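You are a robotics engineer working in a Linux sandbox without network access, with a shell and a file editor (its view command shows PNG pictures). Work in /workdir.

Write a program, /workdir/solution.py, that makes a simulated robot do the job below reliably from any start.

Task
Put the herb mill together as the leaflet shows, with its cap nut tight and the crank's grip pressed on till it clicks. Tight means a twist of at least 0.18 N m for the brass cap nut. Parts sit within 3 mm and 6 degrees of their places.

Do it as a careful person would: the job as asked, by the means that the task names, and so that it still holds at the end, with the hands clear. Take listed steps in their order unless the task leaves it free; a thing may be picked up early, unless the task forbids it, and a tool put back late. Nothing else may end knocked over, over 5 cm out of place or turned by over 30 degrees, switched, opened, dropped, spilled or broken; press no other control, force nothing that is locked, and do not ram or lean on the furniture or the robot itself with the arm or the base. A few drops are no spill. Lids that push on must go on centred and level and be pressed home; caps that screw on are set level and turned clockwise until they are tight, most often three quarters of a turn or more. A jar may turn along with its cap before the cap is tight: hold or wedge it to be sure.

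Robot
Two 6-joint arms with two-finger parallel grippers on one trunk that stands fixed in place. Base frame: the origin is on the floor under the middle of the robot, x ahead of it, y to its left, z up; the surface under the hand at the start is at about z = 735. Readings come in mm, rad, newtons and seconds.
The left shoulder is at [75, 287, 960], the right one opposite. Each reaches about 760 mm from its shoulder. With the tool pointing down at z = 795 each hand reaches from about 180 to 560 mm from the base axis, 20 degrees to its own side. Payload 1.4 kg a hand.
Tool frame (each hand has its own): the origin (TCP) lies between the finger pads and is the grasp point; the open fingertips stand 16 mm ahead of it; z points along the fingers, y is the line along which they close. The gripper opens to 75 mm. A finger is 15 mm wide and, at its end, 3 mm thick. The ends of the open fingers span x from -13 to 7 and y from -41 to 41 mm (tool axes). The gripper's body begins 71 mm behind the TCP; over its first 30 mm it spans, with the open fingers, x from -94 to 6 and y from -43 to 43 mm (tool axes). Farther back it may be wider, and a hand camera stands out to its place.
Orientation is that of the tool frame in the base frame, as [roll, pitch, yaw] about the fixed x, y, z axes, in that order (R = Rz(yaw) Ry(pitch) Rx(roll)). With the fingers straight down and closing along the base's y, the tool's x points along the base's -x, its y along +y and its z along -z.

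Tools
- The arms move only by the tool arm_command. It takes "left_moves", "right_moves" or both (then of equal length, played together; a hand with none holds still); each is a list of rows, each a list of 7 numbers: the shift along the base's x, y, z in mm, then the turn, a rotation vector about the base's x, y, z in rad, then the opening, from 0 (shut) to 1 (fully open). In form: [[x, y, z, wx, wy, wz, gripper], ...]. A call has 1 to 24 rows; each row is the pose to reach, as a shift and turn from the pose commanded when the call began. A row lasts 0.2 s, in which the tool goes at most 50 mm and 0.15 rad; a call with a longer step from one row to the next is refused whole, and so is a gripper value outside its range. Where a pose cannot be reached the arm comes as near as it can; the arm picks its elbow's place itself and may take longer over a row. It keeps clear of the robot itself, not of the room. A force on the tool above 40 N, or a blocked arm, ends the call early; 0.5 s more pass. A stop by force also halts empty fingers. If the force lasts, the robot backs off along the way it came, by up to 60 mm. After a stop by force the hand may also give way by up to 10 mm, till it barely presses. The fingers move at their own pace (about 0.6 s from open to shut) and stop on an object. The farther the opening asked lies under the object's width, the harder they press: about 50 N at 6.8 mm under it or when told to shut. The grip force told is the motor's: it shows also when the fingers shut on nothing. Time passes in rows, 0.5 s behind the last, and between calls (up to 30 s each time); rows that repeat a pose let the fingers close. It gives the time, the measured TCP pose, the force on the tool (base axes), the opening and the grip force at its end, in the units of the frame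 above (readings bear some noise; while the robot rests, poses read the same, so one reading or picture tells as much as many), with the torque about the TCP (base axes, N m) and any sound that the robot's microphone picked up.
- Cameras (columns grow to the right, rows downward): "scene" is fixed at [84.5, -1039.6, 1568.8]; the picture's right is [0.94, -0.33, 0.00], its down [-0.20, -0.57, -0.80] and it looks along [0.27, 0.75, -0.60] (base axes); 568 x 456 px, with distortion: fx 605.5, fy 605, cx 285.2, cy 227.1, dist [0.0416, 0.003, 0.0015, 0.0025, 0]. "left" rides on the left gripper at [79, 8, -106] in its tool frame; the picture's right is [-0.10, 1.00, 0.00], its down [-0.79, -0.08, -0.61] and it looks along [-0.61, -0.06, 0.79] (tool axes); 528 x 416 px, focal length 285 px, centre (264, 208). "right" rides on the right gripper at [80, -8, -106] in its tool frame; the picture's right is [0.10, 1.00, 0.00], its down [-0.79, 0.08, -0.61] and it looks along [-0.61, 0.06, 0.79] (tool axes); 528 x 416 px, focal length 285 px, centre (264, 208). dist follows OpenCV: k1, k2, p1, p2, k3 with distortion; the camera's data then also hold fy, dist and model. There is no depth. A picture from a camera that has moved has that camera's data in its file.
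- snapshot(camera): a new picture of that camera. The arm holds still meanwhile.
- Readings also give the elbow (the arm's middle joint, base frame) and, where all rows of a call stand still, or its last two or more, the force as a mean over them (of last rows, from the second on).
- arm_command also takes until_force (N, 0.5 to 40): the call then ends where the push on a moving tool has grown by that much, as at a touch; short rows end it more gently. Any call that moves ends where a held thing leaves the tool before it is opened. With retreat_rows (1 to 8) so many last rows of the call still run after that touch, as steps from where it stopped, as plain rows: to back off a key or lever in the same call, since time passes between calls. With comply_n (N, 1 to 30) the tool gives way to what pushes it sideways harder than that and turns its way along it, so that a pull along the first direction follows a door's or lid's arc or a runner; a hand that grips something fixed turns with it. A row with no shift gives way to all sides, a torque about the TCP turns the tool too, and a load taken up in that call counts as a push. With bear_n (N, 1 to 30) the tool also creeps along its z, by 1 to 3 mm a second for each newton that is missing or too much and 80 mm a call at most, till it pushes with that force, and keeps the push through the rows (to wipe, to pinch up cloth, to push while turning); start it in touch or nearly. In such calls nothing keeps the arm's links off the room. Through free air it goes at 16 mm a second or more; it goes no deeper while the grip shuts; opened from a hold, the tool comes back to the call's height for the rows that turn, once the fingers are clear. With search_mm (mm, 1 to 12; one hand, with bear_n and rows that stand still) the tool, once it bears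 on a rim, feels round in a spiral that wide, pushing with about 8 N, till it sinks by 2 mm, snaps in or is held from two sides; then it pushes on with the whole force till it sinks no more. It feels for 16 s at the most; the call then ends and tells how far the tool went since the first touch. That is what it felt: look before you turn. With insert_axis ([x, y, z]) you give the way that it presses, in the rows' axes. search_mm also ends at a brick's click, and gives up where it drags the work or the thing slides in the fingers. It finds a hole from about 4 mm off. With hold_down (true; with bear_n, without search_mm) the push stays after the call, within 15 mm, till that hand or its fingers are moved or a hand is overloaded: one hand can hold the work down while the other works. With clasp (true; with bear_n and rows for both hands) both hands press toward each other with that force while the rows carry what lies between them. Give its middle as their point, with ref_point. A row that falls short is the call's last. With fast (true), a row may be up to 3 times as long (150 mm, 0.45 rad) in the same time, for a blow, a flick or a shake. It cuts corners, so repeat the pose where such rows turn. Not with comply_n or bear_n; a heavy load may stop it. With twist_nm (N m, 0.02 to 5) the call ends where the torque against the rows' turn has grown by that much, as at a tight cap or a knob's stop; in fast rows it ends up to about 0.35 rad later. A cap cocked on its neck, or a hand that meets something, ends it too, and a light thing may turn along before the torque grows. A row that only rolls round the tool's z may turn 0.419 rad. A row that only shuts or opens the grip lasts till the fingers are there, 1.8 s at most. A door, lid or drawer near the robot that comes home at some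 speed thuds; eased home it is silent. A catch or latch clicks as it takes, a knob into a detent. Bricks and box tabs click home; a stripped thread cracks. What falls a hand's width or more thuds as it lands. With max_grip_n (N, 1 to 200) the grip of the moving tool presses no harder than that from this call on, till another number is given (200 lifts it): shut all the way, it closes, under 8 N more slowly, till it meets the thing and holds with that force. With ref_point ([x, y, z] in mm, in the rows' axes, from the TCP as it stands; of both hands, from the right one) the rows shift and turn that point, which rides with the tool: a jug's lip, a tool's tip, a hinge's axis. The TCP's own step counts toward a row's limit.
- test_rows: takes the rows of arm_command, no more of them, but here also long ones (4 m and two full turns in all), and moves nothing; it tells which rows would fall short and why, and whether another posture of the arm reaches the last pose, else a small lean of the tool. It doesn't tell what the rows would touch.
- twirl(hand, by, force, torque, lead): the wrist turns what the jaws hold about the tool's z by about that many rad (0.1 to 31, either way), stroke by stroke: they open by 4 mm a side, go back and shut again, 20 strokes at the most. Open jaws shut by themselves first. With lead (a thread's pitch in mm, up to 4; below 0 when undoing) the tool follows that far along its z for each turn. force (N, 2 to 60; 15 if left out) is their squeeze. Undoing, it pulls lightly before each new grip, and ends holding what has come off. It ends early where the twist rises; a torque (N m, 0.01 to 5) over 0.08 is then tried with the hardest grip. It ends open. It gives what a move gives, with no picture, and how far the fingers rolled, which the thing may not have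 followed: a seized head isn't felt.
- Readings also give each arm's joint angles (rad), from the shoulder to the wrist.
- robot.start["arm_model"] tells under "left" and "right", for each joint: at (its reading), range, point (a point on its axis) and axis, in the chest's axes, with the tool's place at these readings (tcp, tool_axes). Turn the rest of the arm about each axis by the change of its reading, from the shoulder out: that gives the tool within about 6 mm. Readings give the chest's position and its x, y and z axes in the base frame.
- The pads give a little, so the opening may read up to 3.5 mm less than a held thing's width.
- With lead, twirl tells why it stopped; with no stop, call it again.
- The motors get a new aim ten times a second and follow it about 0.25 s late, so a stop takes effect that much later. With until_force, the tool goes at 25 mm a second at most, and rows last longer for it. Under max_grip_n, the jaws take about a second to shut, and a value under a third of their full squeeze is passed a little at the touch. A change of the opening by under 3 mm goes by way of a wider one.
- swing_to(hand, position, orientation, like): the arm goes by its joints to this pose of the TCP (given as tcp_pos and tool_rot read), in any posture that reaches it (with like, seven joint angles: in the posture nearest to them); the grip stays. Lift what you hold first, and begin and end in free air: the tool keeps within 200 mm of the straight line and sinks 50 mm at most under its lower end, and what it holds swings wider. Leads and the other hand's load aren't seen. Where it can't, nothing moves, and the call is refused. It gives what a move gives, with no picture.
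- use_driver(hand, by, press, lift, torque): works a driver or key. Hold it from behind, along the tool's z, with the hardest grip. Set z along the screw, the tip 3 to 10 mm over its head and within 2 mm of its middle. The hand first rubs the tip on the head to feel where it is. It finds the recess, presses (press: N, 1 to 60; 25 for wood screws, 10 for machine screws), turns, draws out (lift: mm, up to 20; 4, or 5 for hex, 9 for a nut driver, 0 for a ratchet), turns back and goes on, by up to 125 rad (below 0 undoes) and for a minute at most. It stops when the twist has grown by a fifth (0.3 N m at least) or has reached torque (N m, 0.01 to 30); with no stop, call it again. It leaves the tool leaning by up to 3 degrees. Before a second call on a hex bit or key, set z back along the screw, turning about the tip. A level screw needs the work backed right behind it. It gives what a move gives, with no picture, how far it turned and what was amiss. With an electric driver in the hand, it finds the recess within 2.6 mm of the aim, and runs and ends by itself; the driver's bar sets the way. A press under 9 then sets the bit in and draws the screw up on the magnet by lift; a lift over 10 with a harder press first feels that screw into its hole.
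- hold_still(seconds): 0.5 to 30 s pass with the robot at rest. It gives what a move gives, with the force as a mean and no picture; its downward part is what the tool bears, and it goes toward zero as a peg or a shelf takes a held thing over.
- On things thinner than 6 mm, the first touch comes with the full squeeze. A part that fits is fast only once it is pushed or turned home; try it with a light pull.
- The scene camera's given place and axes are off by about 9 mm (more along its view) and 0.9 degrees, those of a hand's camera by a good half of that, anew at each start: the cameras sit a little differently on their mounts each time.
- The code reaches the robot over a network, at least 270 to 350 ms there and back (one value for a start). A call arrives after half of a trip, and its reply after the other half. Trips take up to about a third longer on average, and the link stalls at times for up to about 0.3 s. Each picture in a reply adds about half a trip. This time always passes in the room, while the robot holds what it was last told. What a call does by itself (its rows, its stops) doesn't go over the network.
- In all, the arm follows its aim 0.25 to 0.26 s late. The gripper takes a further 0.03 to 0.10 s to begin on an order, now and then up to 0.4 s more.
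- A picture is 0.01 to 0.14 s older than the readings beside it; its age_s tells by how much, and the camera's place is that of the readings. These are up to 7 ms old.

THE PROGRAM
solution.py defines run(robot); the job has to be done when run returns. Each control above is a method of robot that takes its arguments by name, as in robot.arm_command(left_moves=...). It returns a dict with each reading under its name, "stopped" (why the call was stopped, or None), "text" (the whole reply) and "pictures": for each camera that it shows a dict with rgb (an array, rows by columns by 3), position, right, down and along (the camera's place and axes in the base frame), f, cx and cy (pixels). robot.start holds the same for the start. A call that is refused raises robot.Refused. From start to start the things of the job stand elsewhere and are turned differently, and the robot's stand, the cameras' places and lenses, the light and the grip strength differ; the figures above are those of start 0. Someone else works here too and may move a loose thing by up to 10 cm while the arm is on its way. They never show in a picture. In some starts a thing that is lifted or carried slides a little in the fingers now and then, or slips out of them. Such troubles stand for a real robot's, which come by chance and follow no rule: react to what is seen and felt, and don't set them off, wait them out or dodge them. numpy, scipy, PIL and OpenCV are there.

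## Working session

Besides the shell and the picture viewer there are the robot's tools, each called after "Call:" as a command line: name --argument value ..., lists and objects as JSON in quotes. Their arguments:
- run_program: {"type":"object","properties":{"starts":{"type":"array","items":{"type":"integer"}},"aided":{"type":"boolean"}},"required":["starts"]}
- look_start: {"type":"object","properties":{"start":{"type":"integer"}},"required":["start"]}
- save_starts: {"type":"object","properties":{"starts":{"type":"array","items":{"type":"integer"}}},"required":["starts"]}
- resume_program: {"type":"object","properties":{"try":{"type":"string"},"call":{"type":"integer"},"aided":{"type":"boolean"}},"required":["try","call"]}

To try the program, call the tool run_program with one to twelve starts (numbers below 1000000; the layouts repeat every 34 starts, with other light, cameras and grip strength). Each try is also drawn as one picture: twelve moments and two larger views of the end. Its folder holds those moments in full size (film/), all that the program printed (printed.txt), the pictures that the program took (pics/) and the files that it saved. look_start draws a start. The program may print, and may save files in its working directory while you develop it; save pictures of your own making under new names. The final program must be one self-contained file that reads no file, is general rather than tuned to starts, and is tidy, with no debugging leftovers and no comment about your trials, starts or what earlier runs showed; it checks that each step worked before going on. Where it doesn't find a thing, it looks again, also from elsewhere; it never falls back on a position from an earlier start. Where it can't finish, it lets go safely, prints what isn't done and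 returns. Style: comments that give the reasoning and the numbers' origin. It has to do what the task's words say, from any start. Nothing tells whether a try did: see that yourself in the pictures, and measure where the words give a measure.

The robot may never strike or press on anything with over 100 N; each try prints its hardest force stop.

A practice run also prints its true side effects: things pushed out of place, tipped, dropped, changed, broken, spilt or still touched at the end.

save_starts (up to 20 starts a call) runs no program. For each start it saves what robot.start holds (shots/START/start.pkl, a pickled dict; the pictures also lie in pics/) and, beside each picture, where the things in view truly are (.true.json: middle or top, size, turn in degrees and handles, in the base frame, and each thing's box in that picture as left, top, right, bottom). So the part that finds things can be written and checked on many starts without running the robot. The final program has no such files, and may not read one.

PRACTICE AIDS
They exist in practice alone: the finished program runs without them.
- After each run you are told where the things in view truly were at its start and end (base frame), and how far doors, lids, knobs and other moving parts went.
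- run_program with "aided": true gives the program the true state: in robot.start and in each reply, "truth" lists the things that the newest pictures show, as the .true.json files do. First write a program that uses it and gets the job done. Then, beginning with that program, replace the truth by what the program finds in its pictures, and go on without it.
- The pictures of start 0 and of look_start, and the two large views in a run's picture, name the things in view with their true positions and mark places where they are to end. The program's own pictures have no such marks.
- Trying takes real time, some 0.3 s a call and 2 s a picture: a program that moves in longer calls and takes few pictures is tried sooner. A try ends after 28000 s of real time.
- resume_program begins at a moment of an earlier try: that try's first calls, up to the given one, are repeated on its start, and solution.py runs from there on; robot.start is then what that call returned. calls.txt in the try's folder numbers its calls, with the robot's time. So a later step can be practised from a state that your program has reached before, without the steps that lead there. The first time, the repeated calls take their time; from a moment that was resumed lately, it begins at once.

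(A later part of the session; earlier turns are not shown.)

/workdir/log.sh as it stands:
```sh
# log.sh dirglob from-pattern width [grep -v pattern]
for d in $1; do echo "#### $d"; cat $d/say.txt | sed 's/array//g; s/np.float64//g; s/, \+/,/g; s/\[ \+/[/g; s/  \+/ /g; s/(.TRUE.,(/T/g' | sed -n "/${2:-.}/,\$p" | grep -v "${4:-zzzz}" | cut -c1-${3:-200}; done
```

```bash
cd /workdir && sh log.sh 'runs/039_start4' '== white' 190 | head -22;  sh log.sh 'runs/039_start4' '== crank' 190 | head -42; sh log.sh 'runs/039_start6' 'seated? white' 190 | head -48
```

```text
#### runs/039_start4
[341] == white spacer left lean 30 final True 3.00 [384.1 97.6 893.8]
[344] == white spacer left lean 40 final True 4.17 [384.1 97.6 893.8]
[346] == white spacer left lean 40 final True 4.59 [384.1 97.6 893.8]
[348] == white spacer left lean 30 final True 4.85 [384.1 97.6 893.8]
[350] == white spacer left lean -30 final True 5.49 [384.1 97.6 893.8]
[353] == white spacer left lean 40 final True 5.85 [384.1 97.6 893.8]
[356] TROUBLE the white spacer does not sit well in the fingers
[360] LOST {'name': 'white spacer','centre': [647.0,184.0,742.0],'size': [22.0,22.0,14.0],'yaw': -69.0,'tilt': 0,'foot_top_z': [735.0,749.0]}
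[360] == white spacer left lean 40 final True 6.27 [384.1 97.6 893.8]
[362] == white spacer left lean 30 final True 6.70 [384.1 97.6 893.8]
[364] == white spacer left lean -30 final True 6.99 [384.1 97.6 893.8]
[367] == white spacer left lean 40 final True 7.52 [384.1 97.6 893.8]
[370] == white spacer left lean 40 final True 7.94 [384.1 97.6 893.8]
[372] == white spacer left lean -30 final True 8.49 [384.1 97.6 893.8]
[374] TROUBLE the white spacer does not sit well in the fingers
[378] LOST {'name': 'white spacer','centre': [647.0,184.0,742.0],'size': [22.0,22.0,14.0],'yaw': -69.0,'tilt': 0,'foot_top_z': [735.0,749.0]}
[378] == white spacer left lean 30 final True 8.55 [384.1 97.6 893.8]
[381] == white spacer left lean 40 final True 9.20 [384.1 97.6 893.8]
[383] == white spacer left lean 40 final True 9.62 [384.1 97.6 893.8]
[385] == white spacer left lean -30 final True 9.99 [384.1 97.6 893.8]
[387] == white spacer left lean 30 final True 10.39 [384.1 97.6 893.8]
#### runs/039_start4
[493] == crank right lean 0 final False 12.40 [423.1 -75.2 744. ]
[512] before closing [1.2 0.5 -1.4 -2.4 2.7 0.2]
[513] closed 6.90 8 60.10
[515] in hand 0.92276424 [0.1 1.1 -0.3 -0.1 0.2 0.8]
[516] over [-1.7 1.1 -24.6 0.4 0.2 0. ] [0.3 -0.8 -2.6]
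[519] set down [0.1 0.6 3.6 0.1 -0.4 0.2] [0.7 -0.7 1.7]
[522] == crank right lean 30 final True 5.42 [380.7 99.8 905.2]
[525] == crank right lean 0 final False 12.40 [423.1 -75.2 744. ]
[539] before closing [-0.1 0. 0.3 0.4 -2. 0.3]
[540] closed 6.70 8 59.50
[542] in hand 0.8481743 [-0. 1.1 -0.7 0.8 0.5 1. ]
[543] over [0.4 -0.8 -23.7 0.1 -0. 0.1] [4.7 2. -4.1]
[546] set down [0.9 -0.1 1.8 0. 0. -0.1] [-1.2 -0.6 2.8]
[549] == crank right lean 30 final True 5.39 [380.7 99.8 905.2]
[552] == crank right lean 0 final False 12.40 [423.1 -75.2 744. ]
[564] before closing [-0.8 -0.1 0.5 0.8 -1.4 0.2]
[565] closed 7.00 8 60.40
[567] in hand 0.89917594 [-0.7 -0.4 -1.3 0.2 0.9 -0.2]
[568] over [0.4 0.3 -24. -0. 0.1 -0. ] [4.4 1.2 -2.9]
[571] set down [-0.1 -1.1 2.4 -0.3 -0. -0.2] [-0.8 0.4 3.1]
[574] == crank right lean 30 final True 5.39 [380.7 99.8 905.2]
[577] TROUBLE the crank does not sit well in the fingers
[581] LOST {'name': 'crank','centre': [442.0,-104.0,757.0],'size': [90.0,24.0,26.0],'yaw': -61.0,'tilt': 0,'foot_top_z': [744.0,770.0]}
[598] square 0 7.00
[600] == crank right lean 30 final True 6.54 [380.8 99.7 905.5]
[604] == crank right lean 0 final False 12.40 [423.1 -75.2 744. ]
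[619] before closing [-0.7 -0.5 -0.6 0.8 -1.7 0.7]
[620] closed 7.10 8 59.70
[622] in hand 0.90804595 [-0.1 -0.1 -1. 0.1 0.7 -0. ]
[623] over [-1. -0.6 -25.7 -0. 0.1 -0.1] [2.5 1.7 -1. ]
[626] set down [1.8 0.5 3.5 -0.1 -0.5 -0.2] [-1.2 -0.3 2.9]
[629] == crank right lean 30 final True 5.41 [380.8 99.7 905.5]
[638] before closing [-0.3 -0.6 -0.1 0.2 0.3 0.1]
[639] closed 23.10 24 60.40
[641] in hand 0.72327596 [0.2 -0. 0.1 -0. -0.1 -0.4]
[649] stack not seen right 0.45649073 1523.24
[650] aim [-0.2 -2. 15.4 -0.2 1.5 0. ] [0.3 1.6] {'pper': 74,' lid': 85,'rank': 86,'body': 95,'acer': 88} T[34.1,-2.8,14.5]),-2.0,1)
[653] stack not seen right 0.5329123 1532.74
[654] aim [-1. -0.2 14.7 0.3 1.7 -0. ] [0.1 -0.4] {'pper': 69,' lid': 93,'rank': 87,'body': 94,'acer': 87} T[33.5,-1.5,14.5]),-2.0,1)
[657] stack not seen right 0.5162842 1774.35
[658] pressed [-1.8 0. 1.3 -0.6 1. 0. ] [1.8 5.4 2.9] T[31. ,0.4,1.5]),0.0,1)
#### runs/039_start6
[423] seated? white spacer [0.2 -0. -0.1 -0.8 3.1 -0. ] 0.78929186 T[0. ,0. ,0.2]),13.0,0)
[439] square 0 10.50
[453] square 40 7.10
[463] square 0 6.80
[465] == crank right lean 0 final False 10.40 [291.9 -111. 744. ]
[476] before closing [-0.3 0.7 -0.3 0.1 -0.4 -0.1]
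[477] closed 6.90 8 55.40
[479] in hand 0.90041286 [-0.1 0.2 -0. -0.1 -0. 0.2]
[480] over [-0.9 -2. -24.7 -0.2 0.6 -0.5] [0.8 0.1 0.1]
[483] set down [-0.6 0.4 2.9 0.2 -0.2 -0.2] [-2. -0.6 3.4]
[486] == crank left lean 10 final True 3.42 [376.5 105.6 903.3]
[503] before closing [-0.1 -1. 0.6 0.7 3.6 0.3]
[504] closed 23.30 24 55.40
[506] in hand 0.785496 [-0. 0.2 0.1 0.1 -0.1 0.8]
[517] aim [-0. 1.3 13.2 -1.1 0.7 0. ] [0.1 -0.8] {'body': 83,'pper': 80,' lid': 88,'acer': 96,'rank': 82} T[32.9,-0.8,13.5]),-2.0,0)
[520] aim [-0.2 0.3 12.6 -2.6 1.2 -0. ] [-0.5 -0.1] {'body': 84,' lid': 89,'rank': 78,'pper': 76,'acer': 67} T[32.9,-0.8,12.5]),-2.0,1)
[524] pressed [-0.2 0.1 1.7 -0.2 -0.2 0. ] [2.9 -2.2 2.7] T[32.5,-1.8,1.5]),-2.0,3)
[530] seated? crank [-2.7 0.5 -2. -2. 5.6 0. ] 0.65711373 T[35.5,0.3,-4.5]),0.0,14)
[530] == brass cap nut right lean 0 final False 7.79 [334.3 -74.6 744. ]
[533] TROUBLE the brass cap nut is not where it was
[537] LOST {'name': 'brass cap nut','centre': [410.0,-125.0,754.0],'size': [27.0,27.0,20.0],'yaw': 96.0,'tilt': 0,'foot_top_z': [744.0,763.0]}
[537] == brass cap nut right lean 0 final False 7.79 [334.3 -74.6 744. ]
[540] TROUBLE no hand can take the brass cap nut from where it lies to where it belongs
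[544] LOST {'name': 'brass cap nut','centre': [410.0,-125.0,754.0],'size': [27.0,27.0,20.0],'yaw': 96.0,'tilt': 0,'foot_top_z': [744.0,763.0]}
[544] == brass cap nut right lean 0 final False 7.80 [334.3 -74.6 744. ]
[556] before closing [0.9 1.1 0.1 -0.7 -0.2 -0. ]
[557] closed 25.80 26.40 54.70
[559] in hand 0.7925577 [0.3 -0.2 0.2 0.4 0.1 0. ]
[560] over [-2. 1.4 -25.1 0.3 -0.1 -0.1] [3.7 2.1 -2.2]
[563] set down [1.4 -0.3 2.3 0.1 0.1 -0. ] [-2.4 -2. 4.1]
[566] == brass cap nut left lean 0 final True 0.79 [375. 106.8 912.5]
[580] before closing [-1.3 0.6 -1.5 -0.2 -2.3 0.1]
[581] closed 25.70 26.40 54.70
[583] in hand 0.93203884 [-0.1 0.2 -0.1 0.2 -0.1 -0.1]
[592] aim [1.1 -0.2 17. -0.9 -0.3 0. ] [0.4 1. ] {'body': 83,'pper': 68,' lid': 92,'rank': 73,' nut': 85,'acer': 68} T[-0.9,0.4,17.4]),81.0,1)
[598] aim [-0.2 -0.5 16.6 -0.8 0.1 0. ] [0.2 -0.4] {'body': 84,'pper': 69,' lid': 85,'rank': 67,' nut': 85,'acer': 82} T[-0.9,0.4,16.4]),81.0,1)
[602] pressed [-0.3 0.4 8. 0.6 -0.4 0. ] [3.9 -1.5 2.4] T[0.9,-0.4,8.4]),81.0,0)
[605] !! arm_command None ["right hand out of reach,approached as far as the arm can: row 3 (row 3: the arm would meet the robot's body; short by 28.0 mm and 0.0 rad)"]
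[605] TROUBLE the arm was stopped on its way
[607] !! arm_command stopped in row 11 (left hand): the held thing left the tool; the commanded pose is now the measured one ['heard: thud,thud','stopped in row 11 (left hand): the held thin
[609] !! arm_command None ['heard: thud,thud']
[611] REFUSED swing_to it found no way there; nothing moved
[611] rientation=Rotation.from_matrix(T[:3,:3]).as_euler("xyz").tolist(),
 ^^^^^^^^^^^^^^^^^^^^^^^^^^^^^^^^^^^^^^^^^^^^^^^^^^^^^^^^^^^^^^^^^^^^^
 like=list(self.reply[self.hand + "_joint angles"])))
 ^^^^^^^^^^^^^^^^^^^^^^^^^^^^^^^^^^^^^^^^^^^^^^^^^^^
 File "solution.py",line 1861,in call
```

```bash
cd /workdir && cat src/c_arm.py src/g_room.py
```

```text
# ---------------------------------------------------------------------------
# The arms. Lengths and ranges are those of the arm model, with both arms' angles
# counted the same way round and the fifth from its middle.
# ---------------------------------------------------------------------------

BASES = {"left": np.array([60.0, 300.0, 0.0]), "right": np.array([60.0, -300.0, 0.0])}
SHOULDER, UPPER_ARM, FOREARM, WRIST = (20.0, 960.0), 264.0, (-60.0, 245.0), 74.0
WRIST_TO_TCP = np.array([44.0, 0.0, 166.25])
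JOINT_LOW = np.array([-2.58, -1.536, 0.035, -1.536, -1.536, -2.059])
JOINT_HIGH = np.array([2.58, 2.059, 3.054, 1.536, 1.536, 2.059])
DRAG = np.array([7, 16, 10, 8, 7, 8]) / 1000    # rad by which friction makes a joint trail its aim
STIFFNESS = np.array([80, 55, 55, 10, 10, 10]) * 1000      # N mm a radian, from each joint's lag under a load
PLAY = 0.0027      # rad to either side, in the first joint, which gravity doesn't hold against its gear
USUAL_ERRORS = np.radians([0, 0, -0.4, 0.4, 0, 0, 0, 0.45, 0.6, 2.0, 0, 0])      # see true_joints


def links(base, joints):
    """The frames at the shoulder, the elbow, the forearm's end, the wrist and the TCP."""
    a = np.moveaxis(np.degrees(joints), -1, 0)
    shoulder = pose(base) @ turned(2, a[0]) @ at(SHOULDER[0], 0, SHOULDER[1]) @ turned(1, a[1])
    elbow = shoulder @ at(z=UPPER_ARM) @ turned(1, a[2])
    forearm = elbow @ at(FOREARM[0], 0, FOREARM[1]) @ turned(1, a[3])
    wrist = forearm @ at(z=WRIST) @ turned(0, a[4]) @ turned(2, a[5])
    return shoulder, elbow, forearm, wrist, wrist @ pose(WRIST_TO_TCP)


def forward(base, joints):
    return links(base, joints)[-1]


def inverse(base, T):
    """The joint angles for a tool pose, with the elbow up; NaN where it is out of reach."""
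    wrist = apply(T, -WRIST_TO_TCP) - base
    swivel = np.arctan2(wrist[..., 1], wrist[..., 0])
    M = turned(2, -np.degrees(swivel)) @ T
    pitch = np.arctan2(M[..., 0, 2], M[..., 2, 2])
    out = norm(wrist[..., :2]) - SHOULDER[0] - WRIST * np.sin(pitch)
    up = wrist[..., 2] - SHOULDER[1] - WRIST * np.cos(pitch)
    length = np.hypot(*FOREARM)
    cos = (out ** 2 + up ** 2 - UPPER_ARM ** 2 - length ** 2) / (2 * UPPER_ARM * length)
    bend = np.arccos(np.where(np.abs(cos) <= 1, cos, np.nan))
    shoulder = np.arctan2(out, up) - np.arctan2(length * np.sin(bend), UPPER_ARM + length * np.cos(bend))
    elbow = bend - np.arctan2(*FOREARM)
    return np.stack([swivel, shoulder, elbow, wrap(pitch - shoulder - elbow, 2 * np.pi),
                     np.arcsin(np.clip(-M[..., 1, 2], -1, 1)), np.arctan2(M[..., 1, 0], M[..., 1, 1])], -1)


def levers(motor):
    """How far the hand stands out from each joint that bears its weight, per 400 mm."""
    upper, fore, hand = np.moveaxis(np.cumsum(motor[..., 1:4], -1), -1, 0)
    third = (WRIST + 50 * np.cos(motor[..., 4])) * np.sin(hand)
    second = third + FOREARM[0] * np.cos(fore) + FOREARM[1] * np.sin(fore)
    return np.stack([0 * hand, second + UPPER_ARM * np.sin(upper), second, third, 0 * hand, 0 * hand], -1) / 400


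def true_joints(motor, errors):
    """errors: each joint's offset from its motor's reading, then its sag under load."""
    return motor + errors[..., :6] + errors[..., 6:12] * levers(motor)


class Trouble(Exception):
    """A step did not work out."""


class Slip(Trouble):
    """The held part has left the fingers."""


class Arm:
    """One arm. It is steered in true poses and joint angles; `errors` and `mount`, which the
    cameras measure, link these to what the motors read."""

    def __init__(self, robot, hand):
        self.robot, self.hand, self.base = robot, hand, BASES[hand]
        self.errors = USUAL_ERRORS
        self.drag = np.array([-DRAG, DRAG])     # per joint, when it runs backward and forward
        self.doubt = np.tile([[1.0, 0.5], [0.5, 1.0]], (6, 1, 1)) * 0.008 ** 2      # the drag's covariance
        self.grip, self.held, self.hold = 1.0, None, None       # hold: the held part's pose in the tool frame
        self.width = 0.0        # the opening at which the part was taken
        self.load, self.borne = 0.0, np.zeros(6)        # N that the aims allow for, and their lead for it
        self.adrift = True      # rows count from the last command; is that unknown?
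        self.swivel = 0.0       # the first joint's angle behind its play
        self.read(robot.start)
        self.aim = self.motor.copy()
        picture = robot.start["pictures"][hand]
        axes = np.c_[picture["right"], picture["down"], picture["along"]]
        camera = pose(picture["position"], Rotation.from_matrix(axes).as_matrix())
        self.mount = self.mount_seen = inv(self.reading) @ camera

    def read(self, reply):
        self.reply = reply
        turn = Rotation.from_euler("xyz", reply[self.hand + "_tool_rot"]).as_matrix()
        self.reading = pose(reply[self.hand + "_tcp_pos"], turn)
        self.motor = inverse(self.base, self.reading)
        self.motor[0] = self.swivel = np.clip(self.swivel, self.motor[0] - PLAY, self.motor[0] + PLAY)
        self.opening = reply[self.hand + "_opening"]
        self.force = np.array(reply[self.hand + "_force"])
        return reply

    @property
    def joints(self):
        return true_joints(self.motor, self.errors)

    @property
    def tool(self):
        return forward(self.base, self.joints)

    def motor_for(self, joints):
        motor = joints
        for _ in range(3):
            motor = motor + joints - true_joints(motor, self.errors)
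        return motor

    def slack(self, joints):
        """How far, in rad, the nearest joint is from its end, or the elbow from straight."""
        motor = self.motor_for(joints)
        low = np.maximum(JOINT_LOW, [-9, -9, 0.55, -9, -1.3, -9])
        high = np.minimum(JOINT_HIGH, [9, 9, 2.75, 9, 1.3, 9])
        return np.nan_to_num(np.minimum(motor - low, high - motor).min(-1), nan=-1)

    def bearing(self, motor):
        """How far the aims must lead for the soft joints to bear the load."""
        heights = forward(self.base, motor + 1e-5 * np.eye(7, 6))[:, 2, 3]
        return self.load * (heights[:6] - heights[6]) / 1e-5 / STIFFNESS

    def send(self, aims, **options):
        """Plays motor aims, one a row. A call that is stopped ends the play."""
        for first in range(0, len(aims), 20):
            part = np.clip(aims[first:first + 20], JOINT_LOW, JOINT_HIGH)
            rows = gap(forward(self.base, part), forward(self.base, self.aim))
            rows = np.c_[rows, np.full(len(rows), self.grip)].tolist()
            self.read(self.robot.arm_command(**{self.hand + "_moves": rows}, **options))
            self.aim = part[-1]
            halted = self.reply["stopped"] or any("out of reach" in key for key in self.reply)
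            if halted:
                self.aim, self.adrift = self.motor.copy(), True
            if self.held and not self.grip and (self.opening < self.width / 2 or "left the tool" in str(halted)):
                raise Slip(f"the {self.held.name} slipped out of the fingers")
            if halted:
                return False
        return True

    def follow(self, path, pace=30.0, free=True, **options):
        """Runs through true joint angles at up to `pace` mm a row, easing in and out. The aim
        leads each moving joint by its drag; a joint with nothing to do is left to its friction."""
        knots = np.vstack([self.motor, self.motor_for(np.atleast_2d(path))])
        idle = np.abs(knots - self.motor).max(0) < 0.002
        knots[:, idle] = self.motor[idle]
        fine = np.vstack([np.linspace(a, b, 8, endpoint=False) for a, b in zip(knots, knots[1:])] + [knots[-1]])
        tools = forward(self.base, fine)
        steps = gap(tools[1:], tools[:-1])
        length = np.r_[0, np.cumsum(np.maximum(norm(steps[:, :3]), 330 * norm(steps[:, 3:])) + 1e-6)]
        count = int(length[-1] / pace) + 4
        speeds = np.minimum(np.minimum(np.arange(1, count + 1) / 2, np.arange(count, 0, -1) ** 2 / 12), 1)
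        marks = np.cumsum(speeds) / speeds.sum() * length[-1]
        motors = np.stack([np.interp(marks, length, column) for column in fine.T], -1)
        aims, lead, pivot, way = [], self.aim - self.motor, self.motor.copy(), np.zeros(6)
        rest = (lead - self.borne + self.drag.mean(0)) / 2
        for motor in motors:
            moving = np.abs(motor - pivot) > 0.001
            way = np.where(moving, np.sign(motor - pivot), way)
            pivot = np.where(moving, motor, pivot)
            self.borne = self.bearing(motor)
            wanted = np.where(way == 0, rest, self.drag[(way > 0) * 1, np.arange(6)]) + self.borne
            lead = lead + np.clip(wanted - lead, -0.015, 0.015)
            aims.append(motor + lead)
        aims += list(motors[-1] + span(lead, wanted + 1e-6, 0.03)[1:])
        start = self.motor
        if way[0]:
            self.swivel = motors[:, 0].min() if way[0] > 0 else motors[:, 0].max()
        done = self.send(np.array(aims), **options)
        # The drag changes with the posture, mostly alike for both ways (a Kalman filter).
        self.doubt += np.array([[1, 0.85], [0.85, 1]]) * (0.001 ** 2 + (0.012 * np.ptp(knots[:, 1:4], axis=0).max()) ** 2)
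        for joint in np.nonzero((way != 0) & (np.abs(self.motor - start) > 0.0005))[0] if done and free else ():
            doubt, side = self.doubt[joint], int(way[joint] > 0)
            gain = doubt[side] / (doubt[side, side] + (0.0015 if pace < 5 else 0.003) ** 2)
            self.drag[:, joint] += gain * np.clip(motors[-1] - self.motor, -0.03, 0.03)[joint]
            doubt -= np.outer(gain, doubt[side])
        return done

    def line(self, target, pace=15.0, **options):
        """Takes the tool straight to a pose."""
        tool = self.tool
        path = inverse(self.base, nudged(tool, np.linspace(0, 1, 7)[1:, None] * gap(target, tool)))
        if np.isnan(path).any():
            raise Trouble("a pose is out of reach")
        return self.follow(path, pace, **options)

    # Small moves of all joints together stray by millimetres, as each sticks and slips. For fine
    # work the two wrist joints aim, and then the shoulder alone lowers the hand, on a known arc.

    def steered(self, point, target, free=(1, 3, 4)):
        """The joint angles at which a point in the tool frame is at a target, and how many mm
        a radian of each joint moves that point."""
        joints = self.joints
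        for _ in range(4):
            here = apply(forward(self.base, joints), point)
            slopes = (apply(forward(self.base, joints + 1e-5 * np.eye(6)), point) - here) / 1e-5
            joints[list(free)] += np.linalg.solve(slopes[list(free), -len(free):].T, (target - here)[-len(free):])
        return joints, norm(slopes)

    def take_aim(self, point, target, within=0.3):
        """Sets the wrist so that the shoulder's arc leads a point to its target. Friction repeats
        itself when a joint comes from the same side, so each try takes a run-up."""
        for tries in range(9):
            joints, rates = self.steered(point, target)
            change = (joints - self.joints) * [0, 0, 0, 1, 1, 0]
            change[np.abs(change) * rates < within * (1 + tries / 8)] = 0
            if not change.any():
                return
            goal = self.joints + change
            self.follow([goal - np.where((change == 0) | (change > 0.008), change, 0.008), goal], 1.5)

    def dip(self, point, height, pace=1.5, **options):
        """Lowers or raises a point to a height by the shoulder alone."""
        return self.follow(self.steered(point, height * UP, (1,))[0], pace, **options)

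    def poise(self, target, point, rise):
        """Goes to where the shoulder's arc toward a tool pose begins, `rise` above it."""
        joints = inverse(self.base, target)
        reach = norm((apply(target, point) - self.base)[:2]) - SHOULDER[0]
        self.line(forward(self.base, joints - [0, rise / reach, 0, 0, 0, 0]), 5)

    def touch_down(self, target, point, within=0.9):
        """Ends the arc at a tool pose in free air; if the shoulder stops short or long, once more."""
        goal = apply(target, point)
        for _ in range(4):
            self.take_aim(point, goal, within / 2)
            self.dip(point, goal[2])
            if norm(apply(self.tool, point) - goal) < 1.5 * within:
                break
            within *= 1.2
            self.dip(point, goal[2] + 7)

    def ease(self):
        """Stops pressing on whatever the tool touches."""
        self.borne = self.bearing(self.motor)
        return self.send(span(self.aim, self.motor + self.drag.mean(0) + self.borne, 0.02)[1:])

    def set_grip(self, opening, **options):
        self.grip = float(np.clip(opening / 75, 0, 1))
        return self.send(np.array([self.aim] * 2), **options)

    def resync(self):
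        """Rows count from the last command, which is unknown at first and after a stop.
        A swing to where the tool is makes it known."""
        T = self.reading
        self.aim, self.adrift = inverse(self.base, T), False
        self.read(self.robot.swing_to(hand=self.hand, position=T[:3, 3].tolist(),
                                      orientation=Rotation.from_matrix(T[:3, :3]).as_euler("xyz").tolist(),
                                      like=list(self.reply[self.hand + "_joint angles"])))


def tool_at(place, yaw=0.0, pitch=0.0, roll=0.0):
    """A tool pose: fingers down, the camera looking along `yaw`, then leaning by `pitch` so
    that the fingers point that way too, and by `roll` to the side."""
    return pose(place) @ turned(2, yaw) @ turned(0, roll) @ turned(1, 180 - np.asarray(pitch))


# ---------------------------------------------------------------------------
# The room: what stands where, and how the arms get past it.
# ---------------------------------------------------------------------------

@cache
def hand_spheres(opening):
    """Spheres (x, y, z, radius) in the tool frame that cover a hand. The fingertips are bare
    points; farther back the radius adds room for what isn't known exactly."""
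    spheres = []
    for piece, step, radius in zip(finger_pieces(opening), (5, 7, 12) * 2, (0, 2, 5) * 2):
        for a, b in ((0, 2), (1, 3)):
            for left, right in span(piece[[a, b]], piece[[a + 4, b + 4]], step * 1.4):
                spheres += [(*point, radius) for point in span(left, right, step)]
    spheres += [(x, y, -78, 14) for x in span(-88, 0, 15) for y in span(-40, 40, 15)]
    spheres += [(-44, 0, z, 52) for z in (-115, -145)] + [(*point, 16) for point in span((0, 0, -115), (80, 0, -115), 20)]
    return np.array(spheres + [(86, 0, -112, 30)])


def arm_spheres(arm, joints, opening=None, load=None):
    """Centres and radii of spheres that cover an arm, its hand and a load (points in the tool frame)."""
    shoulder, elbow, forearm, wrist, tool = links(arm.base, joints)
    hand = hand_spheres(round(arm.opening if opening is None else opening))
    if load is not None:
        hand = np.vstack([hand, np.c_[load, np.zeros(len(load))]])
    centres = [apply(shoulder, span((0, 0, 130), (0, 0, UPPER_ARM), 70)), apply(elbow, span((-60, 0, 0), (-60, 0, 245), 50)),
               apply(wrist, [(0, 0, 0), (-60, 0, 0)]), apply(tool, hand[:, :3])]
    return np.concatenate(centres, -2), np.r_[np.full(11, 50.0), hand[:, 3]]


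def load_of(arm):
    """Points all over the held part, in the tool frame. Under a heavy one the arm sags unevenly."""
    if arm.held:
        points = thinned(arm.held.skin, arm.held.radius / 5)
        return apply(arm.hold, np.vstack([points, points - arm.load * UP]) if arm.load else points)


class Room:
    def __init__(self, arms):
        self.arms, self.things = arms, {}
        self.reserved = None        # where the mill is to stand

    def ground(self, points):
        """The height of the table or board under points."""
        if BOARD not in self.things:
            return np.full(points.shape[:-1], BOARD_TOP)
        x, y, _ = np.moveaxis(apply(inv(self.things[BOARD].pose), points), -1, 0)
        return TABLE + np.max([height * ((x > x0) & (x < x1) & (y > y0) & (y < y1)) for x0, x1, y0, y1, height in BOARD_BLOCKS], 0)

    def rested(self, part, T):
        """The pose in which a part comes to rest when it is let down from T: it tips for as
        long as its weight sinks."""
        centre, turn = apply(T, part.balance), T[:3, :3]
        ways = np.vstack([np.zeros(3), turned(2, np.arange(0, 360, 30))[:, :3, 0]])
        for step in np.radians([3] * 25 + [1] * 3 + [0.3] * 3):
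            turns = rodrigues(step * ways) @ turn
            skin = centre + (part.skin - part.balance) @ np.swapaxes(turns, 1, 2)
            lift = (self.ground(skin) - skin[..., 2]).max(1)
            turn = turns[(lift + 0.05 * step * ways.any(1)).argmin()]
        return pose(centre + lift.min() * UP, turn) @ pose(-part.balance)

    def height(self, part, T):
        """How far a part is above the ground."""
        skin = apply(T, part.skin)
        return (skin[:, 2] - self.ground(skin)).min()

    def is_flat(self, part, T):
        """Is the ground level under a part and 4 mm around it?"""
        skin = apply(T, part.skin)[:, None] + 4 * turned(2, [0, 90, 180, 270])[:, :3, 0]
        return np.ptp(self.ground(skin)) < 1

    def distance(self, points, parts, reach):
        """From points to the nearest of these parts, or `reach` if that is less."""
        flat = points.reshape(-1, 3)
        nearest = np.full(len(flat), float(reach))
        for part in parts:
            local = apply(inv(self.things[part].pose), flat)
            near = ((local > part.shape.cloud.min(0) - reach) & (local < part.shape.cloud.max(0) + reach)).all(1)
            if near.any():
                nearest[near] = np.minimum(nearest[near], part.shape.distance(local[near]))
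        return nearest.reshape(points.shape[:-1])

    def fixed_distance(self, points):
        """From points to the robot's stand and arm columns, and to the wall on its left."""
        x, y, z = np.moveaxis(points, -1, 0)
        stand = norm(points - np.clip(points, *STAND))
        column = norm(np.stack([x - 60, np.abs(y) - 300, np.maximum(z - 950, 0)], -1)) - 50
        wall = (self.things[BOARD].pose[1, 3] + 595 if BOARD in self.things else 470) - y
        return np.minimum(np.minimum(stand, column), wall)

    def clearance(self, arm, joints, opening=None, load=None, snug=(), skip=(), other=None):
        """The least room around an arm, for each of a stack of joint angles. Toward the ground and
        the `snug` parts, whose places the camera will tell exactly, each mm counts as 4."""
        centres, radii = arm_spheres(arm, joints, opening, load)
        parts = [part for part in self.things if part not in skip]
        exact = np.minimum(centres[..., 2] - TABLE, self.distance(centres, [p for p in parts if p in snug or p is BOARD], 80))
        rough = np.minimum(self.fixed_distance(centres), self.distance(centres, [p for p in parts if p not in snug and p is not BOARD], 80))
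        room = np.minimum(4 * (exact - radii), rough - radii - 2).min(-1)
        partner = self.arms[arm is self.arms[0]]
        others = arm_spheres(partner, partner.joints if other is None else other, load=load_of(partner))
        return np.minimum(room, apart((centres, radii), others))

    def route(self, arm, goal, skip=()):
        """Joint angles that lead to the goal: straight there, or else first up, then over, then down."""
        start, best = arm.joints, (-np.inf, None)
        ends = np.array([start, goal])
        heights = forward(arm.base, ends)[:, 2, 3]
        wanted = min(15, self.clearance(arm, ends, load=load_of(arm), skip=skip).min() - 1)
        for level in [0, *(heights.max() + np.array([0, 20, 45, 75, 110, 150, 200]))]:
            rises = [[raised(arm, end, rise) for rise in span(0, max(0, level - height), 30)] for end, height in zip(ends, heights)]
            knots = np.array(rises[0] + rises[1][::-1])
            if np.isnan(knots).any():
                continue
            path = np.vstack([span(a, b, 0.04) for a, b in zip(knots, knots[1:])])
            room = self.clearance(arm, path, load=load_of(arm), skip=skip)
            tips = forward(arm.base, path)[:, :3, 3]
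            aside = np.minimum(norm(tips[:, :2] - tips[0, :2]), norm(tips[:, :2] - tips[-1, :2]))
            spare = (room - np.minimum(15, wanted + aside / 3)).min()
            if spare >= 0:
                return knots[1:]
            best = max(best, (room.min(), knots[1:]), key=lambda found: found[0])
        if best[0] < min(0, wanted):
            raise Trouble("there is no free way for the arm")
        return best[1]


def apart(first, second):
    """The room between one arm's spheres, in any number of postures, and the other's, less 8 mm.
    Of the small spheres every eighth will do."""
    (a, ra), (b, rb) = [(centres[..., few, :], radii[few]) for centres, radii in (first, second)
                        for few in [(radii > 15) | (np.arange(len(radii)) % 8 == 0)]]
    rooms = [(cdist(some, b) - rb).min(1) - ra for some in a.reshape(-1, *a.shape[-2:])]
    return np.reshape(rooms, a.shape[:-1]).min(-1) - 8


def raised(arm, joints, rise):
    """Joint angles for the tool that much higher; where it can't, it leans outward."""
    T = shifted(forward(arm.base, joints), rise * UP)
    side = np.cross(unit((T[:3, 3] - arm.base) * [1, 1, 0]), UP)
    leans = np.radians(np.arange(0, 61, 4))[:, None]
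    found = inverse(arm.base, nudged(T, np.c_[0 * leans * side, leans * side]))
    good = (arm.slack(found) > min(0.05, arm.slack(joints) - 0.01)) & (np.abs(found - joints).max(1) < 1.5)
    return found[good.argmax()] if good.any() else np.full(6, np.nan)
```

```bash
cd /workdir && cat src/a_geom.py src/b_shape.py src/f_calib.py
```

```text
import itertools
from functools import cache, cached_property
from types import SimpleNamespace

import cv2
import numpy as np
from scipy.spatial import ConvexHull
from scipy.spatial.distance import cdist
from scipy.spatial.transform import Rotation

# ---------------------------------------------------------------------------
# Poses: 4x4 matrices in mm, singly or in stacks. Angles are in degrees, except for
# joint angles and rotation vectors.
# ---------------------------------------------------------------------------

UP = np.array([0.0, 0.0, 1.0])


def rodrigues(vector):
    return Rotation.from_rotvec(np.array(vector, float)).as_matrix()


def rotvec(matrix):
    return Rotation.from_matrix(matrix).as_rotvec()


def pose(place=(0, 0, 0), turn=np.eye(3)):
    out = np.zeros(np.broadcast_shapes(np.shape(place)[:-1], np.shape(turn)[:-2]) + (4, 4))
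    out[..., :3, :3], out[..., :3, 3], out[..., 3, 3] = turn, place, 1
    return out


def turned(axis, angle):
    """A turn about the x, y or z axis (0, 1, 2) as a pose."""
    angle = np.radians(angle)
    out = pose(np.zeros(np.shape(angle) + (3,)))
    i, j = (axis + 1) % 3, (axis + 2) % 3
    out[..., i, i] = out[..., j, j] = np.cos(angle)
    out[..., j, i], out[..., i, j] = np.sin(angle), -np.sin(angle)
    return out


def at(x=0.0, y=0.0, z=0.0, yaw=0.0):
    return pose(np.stack(np.broadcast_arrays(x, y, z), -1)) @ turned(2, yaw)


def inv(T):
    back = np.swapaxes(T[..., :3, :3], -1, -2)
    return pose(-(back @ T[..., :3, 3:])[..., 0], back)


def apply(T, points):
    """Points (n x 3, or one) carried by a pose, or n points by each pose of a stack."""
    moved = np.asarray(points, float) @ np.swapaxes(T[..., :3, :3], -1, -2)
    return moved + (T[..., None, :3, 3] if np.ndim(points) > 1 else T[..., :3, 3])


def shifted(T, by):
    return pose(T[..., :3, 3] + by, T[..., :3, :3])


def nudged(T, step):
    """T shifted by step[:3] and turned about its own origin by step[3:] (outer axes)."""
    return pose(T[..., :3, 3] + step[..., :3], rodrigues(step[..., 3:]) @ T[..., :3, :3])


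def gap(to, start):
    """The step that nudges `start` onto `to`."""
    turn = to[..., :3, :3] @ np.swapaxes(start[..., :3, :3], -1, -2)
    return np.concatenate([to[..., :3, 3] - start[..., :3, 3], rotvec(turn.reshape(-1, 3, 3)).reshape(turn.shape[:-1])], -1)


def norm(vector):
    return np.linalg.norm(vector, axis=-1)


def unit(vector):
    return np.asarray(vector, float) / np.maximum(norm(vector), 1e-9)[..., None]


def span(first, last, step):
    return np.linspace(first, last, int(np.ceil(norm(np.subtract(last, first).reshape(-1)) / step)) + 1)


def thinned(points, spacing):
    return points[np.unique(np.round(points / spacing), axis=0, return_index=True)[1]]


def wrap(angle, period=360.0):
    return (angle + period / 2) % period - period / 2


def heading(vector):
    return np.degrees(np.arctan2(vector[..., 1], vector[..., 0]))


def yaw_of(T):
    return np.degrees(np.arctan2(T[..., 1, 0] - T[..., 0, 1], T[..., 0, 0] + T[..., 1, 1]))


def tilt_of(T):
    return np.degrees(np.arccos(np.clip(T[..., 2, 2], -1, 1)))


def swing_between(a, b):
    """The least rotation that takes direction a to direction b."""
    axis = np.cross(a, b)
    return rodrigues(unit(axis) * np.arctan2(norm(axis), np.dot(a, b)))


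# ---------------------------------------------------------------------------
# Shapes: the edges that a camera can see of a thing, and its solids, which hide edges
# and stand in the hand's way.
# ---------------------------------------------------------------------------

class Shape:
    def __init__(self, spacing=1.5):
        self.spacing = spacing
        self.points = np.zeros((0, 3))
        self.tangents = np.zeros((0, 3))
        self.curved = []                    # turned surfaces: their outline depends on the view
        self.solids = []                    # each gives the signed distance of points
        self.cloud = np.zeros((0, 3))       # points that span the solids

    def _edge(self, points, tangents):
        self.points = np.vstack([self.points, points])
        self.tangents = np.vstack([self.tangents, tangents])
        return self

    def _along(self, length):
        count = max(2, int(length / self.spacing + 0.37))
        return (np.arange(count)[:, None] + 0.5) / count

    def lines(self, *corners):
        for a, b in zip(np.array(corners, float), np.array(corners[1:], float)):
            share = self._along(norm(b - a))
            self._edge(a + share * (b - a), np.tile(unit(b - a), (len(share), 1)))
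        return self

    def loop(self, corners, z):
        return self.lines(*[(x, y, z) for x, y in [*corners, corners[0]]])

    def circle(self, radius, z, frame=np.eye(4), arc=(0, 360)):
        first, last = np.radians(arc)
        angle = first + (last - first) * self._along(radius * (last - first))[:, 0]
        cos, sin, zero = np.cos(angle), np.sin(angle), 0 * angle
        return self._edge(apply(frame, np.c_[radius * cos, radius * sin, z + zero]),
                          np.c_[-sin, cos, zero] @ frame[:3, :3].T)

    def convex(self, corners):
        planes = np.unique(ConvexHull(corners).equations.round(5), axis=0)
        self.solids.append(lambda X: (planes[:, :3] @ X.T + planes[:, 3:]).max(0))
        self.cloud = np.vstack([self.cloud, corners])
        return self

    def prism(self, corners, low, high, edges=True):
        if edges:
            self.loop(corners, low).loop(corners, high)
            for x, y in corners if len(corners) == 4 else ():
                self.lines((x, y, low), (x, y, high))
        return self.convex([(x, y, z) for x, y in corners for z in (low, high)])

    def box(self, x0, x1, y0, y1, low, high, edges=True):
        return self.prism(rectangle(x0, x1, y0, y1), low, high, edges)

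    def lathe(self, profile, circles=(), outlines=(), frame=np.eye(4)):
        """A turned solid. profile: the (radius, z) corners of its section; circles: those
        corners that show as an edge; outlines: those sides (from corner i to the next)
        whose outline shows."""
        profile = np.array(profile, float)
        for i in circles:
            self.circle(*profile[i], frame)
        for i in outlines:
            a, b = profile[i], profile[i + 1]
            self.curved.append((frame, a + self._along(norm(b - a)) * (b - a), unit(b - a)[::-1] * [1, -1]))
        # The section's distance field, as a raster of 0.2 mm.
        low, high = np.array([-20, profile[:, 1].min() - 20]), profile.max(0) + 20
        section = np.zeros(np.round((high - low) * 5 + 1).astype(int)[::-1], np.uint8)
        across = np.where(profile[:, :1] == 0, profile - [20, 0], profile)
        cv2.fillPoly(section, [np.round((across - low) * 5).astype(np.int32)], 1)
        field = (cv2.distanceTransform(1 - section, cv2.DIST_L2, 5) - cv2.distanceTransform(section, cv2.DIST_L2, 5)) / 5
        back = inv(frame)

        def distance(X):
            X = apply(back, X)
            spot = np.c_[np.hypot(X[:, 0], X[:, 1]), X[:, 2]]
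            inside = np.clip(spot, low, high)
            col, row = ((inside - low) * 5 + 0.4).astype(int).T
            return field[row, col] + np.abs(spot - inside).max(1) + 0.2
        self.solids.append(distance)
        rings = [apply(turned(2, np.arange(0, 360, 22.5)), (r, 0, z)) for r, z in profile]
        self.cloud = np.unique(np.vstack([self.cloud, apply(frame, np.vstack(rings))]).round(2), axis=0)
        return self

    def contour(self, eye):
        """The edge points that this shape shows to an eye, and at each the normal of the plane
        through the eye that touches the edge."""
        points, normals = [self.points], [np.cross(self.tangents, self.points - eye)]
        for frame, samples, (n_r, n_z) in self.curved:
            local = apply(inv(frame), eye)
            cos = (n_r * samples[:, 0] + n_z * (samples[:, 1] - local[2])) / (n_r * np.hypot(*local[:2]) + 1e-9)
            r, z, cos = np.c_[samples, cos][np.abs(cos) < 0.97].T
            for side in (-1, 1):
                angle = np.arctan2(local[1], local[0]) + side * np.arccos(cos)
                c, s = np.cos(angle), np.sin(angle)
                points.append(apply(frame, np.c_[r * c, r * s, z]))
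                normals.append(np.c_[n_r * c, n_r * s, n_z + 0 * c] @ frame[:3, :3].T)
        points, normals = np.vstack(points), np.vstack(normals)
        shown = ~self.hides(points, eye)
        return points[shown], normals[shown]

    def distance(self, points):
        return np.min([solid(points) for solid in self.solids], 0)

    def hides(self, points, eye, margin=-0.35):
        """Which of the points this shape hides from the eye: rays are probed every 1.5 mm."""
        hidden = np.zeros(len(points), bool)
        box = np.array([self.cloud.min(0) - 2, self.cloud.max(0) + 2])
        rays = unit(eye - points)
        ends = (box[:, None] - points) / np.where(np.abs(rays) < 1e-6, 1e-6, rays)
        near, far = np.maximum(ends.min(0).max(1), 0), np.minimum(ends.max(0).min(1), norm(eye - points))
        steps = np.arange(0.7, min(200, (far - near).max(initial=0)), 1.5)
        ray, step = np.nonzero(near[:, None] + steps < far[:, None])
        if len(ray):
            hidden[ray[self.distance(points[ray] + rays[ray] * (near[ray] + steps[step])[:, None]) < margin]] = True
        return hidden


class Group:
    """Shapes in poses, which show as one."""
    spacing = 1.5

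    def __init__(self, members):
        self.members = members

    def contour(self, eye):
        found = []
        for shape, T in self.members:
            points, normals = shape.contour(apply(inv(T), eye))
            rows = np.c_[apply(T, points), normals @ T[:3, :3].T][::round(2 / shape.spacing)]
            for other, place in self.members:
                if other is not shape:
                    rows = rows[~other.hides(apply(inv(place), rows[:, :3]), apply(inv(place), eye))]
            found.append(rows)
        return np.hsplit(np.vstack(found), 2)


def rectangle(x0, x1, y0, y1):
    return [(x0, y0), (x1, y0), (x1, y1), (x0, y1)]


def finger_pieces(opening):
    """The fingers as convex pieces in the tool frame: plates with a straight edge at +x and
    a slanting one at -x that thicken outward (measured in the hand cameras)."""
    sections = [(16.3, -8.5, 5.1, 0.0, 2.8), (-11.0, -30.5, 5.4, 1.0, 7.4), (-44.6, -62.0, 5.6, 2.0, 21.4),
                (-58.0, -94.0, 6.0, 2.0, 22.0)]
    return [np.array([(x, side * (y + opening / 2), z) for z, x0, x1, *ys in pair for x in (x0, x1) for y in ys])
            for side in (-1, 1) for pair in zip(sections, sections[1:])]


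def hand_pieces(opening):
    return finger_pieces(opening) + [np.array(list(itertools.product((-94, 6), (-50, 50), (-100, -58))), float)]


def finger_edges(opening):
    """The open fingers' outline as the hand's own camera sees it."""
    shape = Shape(2.0).convex(np.eye(4, 3))
    for side in (-1, 1):
        outline = np.array([(-45, 1.8, -28.3), (-8.5, 0, 15.3), (5.1, 0, 16.4), (5.1, 2.8, 16.4),
                            (5.4, 7.4, -10.9), (5.6, 21.4, -44.6)])
        shape.lines(*(outline + [0, opening / 2, 0]) * [1, side, 1])
    return shape


# ---------------------------------------------------------------------------
# Calibration. The readings are off by a few degrees and the cameras sit loosely. Both errors
# stay the same within a start, so they follow from seeing the same things from several poses.
# ---------------------------------------------------------------------------

ERROR_SIZES = np.radians([1.0, 1.3, 1.4, 2.2, 1.4, 1.8, 0.001, 0.3, 0.4, 0.8, 0.001, 0.001])     # offsets, sags


class Thing:
    """A part at one place, with the pictures that show it there."""

    def __init__(self, part, T, known=spread(200, 8, 10, 60)):
        self.part, self.pose, self.sightings = part, T, []
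        self.guess, self.known = T, known       # unless told otherwise: on the table, the board or its edge

    @property
    def middle(self):
        return apply(self.pose, self.part.middle)

    def saw(self, fit):
        """Keeps a fit, in the camera's axes. The arm model leaves the camera's place open by
        0.6 mm and 0.15 degrees, which is added to the fit's own doubt."""
        back = inv(fit.view.camera)
        axes = np.kron(np.eye(2), back[:3, :3])
        local = back @ fit.pose
        doubt = axes @ np.linalg.inv(fit.weight + spread(100, 100, 60, 60)) @ axes.T
        lever = np.eye(6)
        lever[:3, 3:] = np.cross(local[:3, 3], np.eye(3))
        shake = lever @ np.linalg.inv(spread(0.6, 0.6, 0.15, 0.15)) @ lever.T
        self.sightings.append(SimpleNamespace(
            arm=fit.view.arm, motor=fit.view.motor, local=local, lean=doubt @ axes @ fit.pull,
            scale=np.linalg.cholesky(np.linalg.inv(doubt + shake)).T))


def find_mount(view):
    """Places the camera on its hand by the open fingers' outline. It may sit 15 mm from where
    it is said to be, but is turned by only half a degree."""
    arm, shape = view.arm, finger_edges(view.arm.opening)
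    view.hulls = []
    sight = unit(view.tool[:3, 3] - view.eye)
    tries = sorted((view.slide(shape, shifted(view.tool, sight * far), 40) for far in np.arange(-16, 16.1, 1.5)),
                   key=lambda found: -found[0])
    fit = max((view.fit(shape, T, spread(8, 8, 0.3, 0.3), (4, 3, 3, 2, 2, 1.5, 1.5)) for _, T in tries[:3]),
              key=lambda fit: fit.share)
    del view.hulls
    if fit.share > 0.6:
        arm.mount = arm.mount_seen = inv(fit.pose) @ view.camera
        view.update()
    return fit.share > 0.6


def adjust(arms, things, rounds=3):
    """Finds the joint errors, camera mounts and poses of things that agree best with all
    sightings (Gauss-Newton; a sighting that disagrees with the rest counts less)."""
    things = [thing for thing in things if thing.sightings]
    seen = [(k, s) for k, thing in enumerate(things) for s in thing.sightings]
    which, side = np.array([k for k, _ in seen]), np.array([arms.index(s.arm) for _, s in seen])
    motor, local, lean, scale = (np.array([getattr(s, key) for _, s in seen]) for key in ("motor", "local", "lean", "scale"))
    bases, rows = np.array([arm.base for arm in arms])[side], np.arange(len(seen))

    def misfit(step):
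        """The sightings' residuals if all arms (18 numbers) and all things (6) take this step."""
        errors = np.array([arm.errors for arm in arms])[side] + step[:12]
        mounts = np.array([pose(step[12:15], rodrigues(step[15:18])) @ arm.mount for arm in arms])[side]
        poses = nudged(np.array([thing.pose for thing in things]), step[18:])[which]
        cameras = forward(bases, true_joints(motor, errors)) @ mounts
        return (scale @ (gap(inv(cameras) @ poses, local) - lean)[..., None])[..., 0]

    for _ in range(rounds):
        residual = misfit(np.zeros(24))
        slopes = np.stack([(misfit(1e-5 * step) - residual) / 1e-5 for step in np.eye(24)], -1)
        J = np.zeros((len(seen), 6, 36 + 6 * len(things)))
        for k in range(24):
            J[rows, :, 18 * side + k if k < 18 else 18 + 6 * which + k] = slopes[..., k]
        trust = 1 / np.sqrt(1 + (residual ** 2).sum(1) / max(20, 3 * np.median((residual ** 2).sum(1))))
        J, residual = (J * trust[:, None, None]).reshape(6 * len(seen), -1), (residual * trust[:, None]).ravel()
        # The fingers fix the mount about the TCP.
        known = [np.r_[ERROR_SIZES ** -2.0, spread(0.5, 0.5, 0.4, 0.4).diagonal()] for arm in arms]
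        known += [thing.known.diagonal() for thing in things]
        back = [np.r_[USUAL_ERRORS - arm.errors, gap(arm.mount_seen @ inv(arm.mount), np.eye(4))] for arm in arms]
        back += [gap(thing.guess, thing.pose) for thing in things]
        known, back = np.concatenate(known), np.concatenate(back)
        step = np.linalg.solve(J.T @ J + np.diag(known), known * back - J.T @ residual)
        for arm, own in zip(arms, step[:36].reshape(2, 18)):
            arm.errors = arm.errors + own[:12]
            arm.mount = pose(own[12:15], rodrigues(own[15:])) @ arm.mount
        for thing, own in zip(things, step[36:].reshape(-1, 6)):
            thing.pose = nudged(thing.pose, own)
    return norm(misfit(np.zeros(24)))
```

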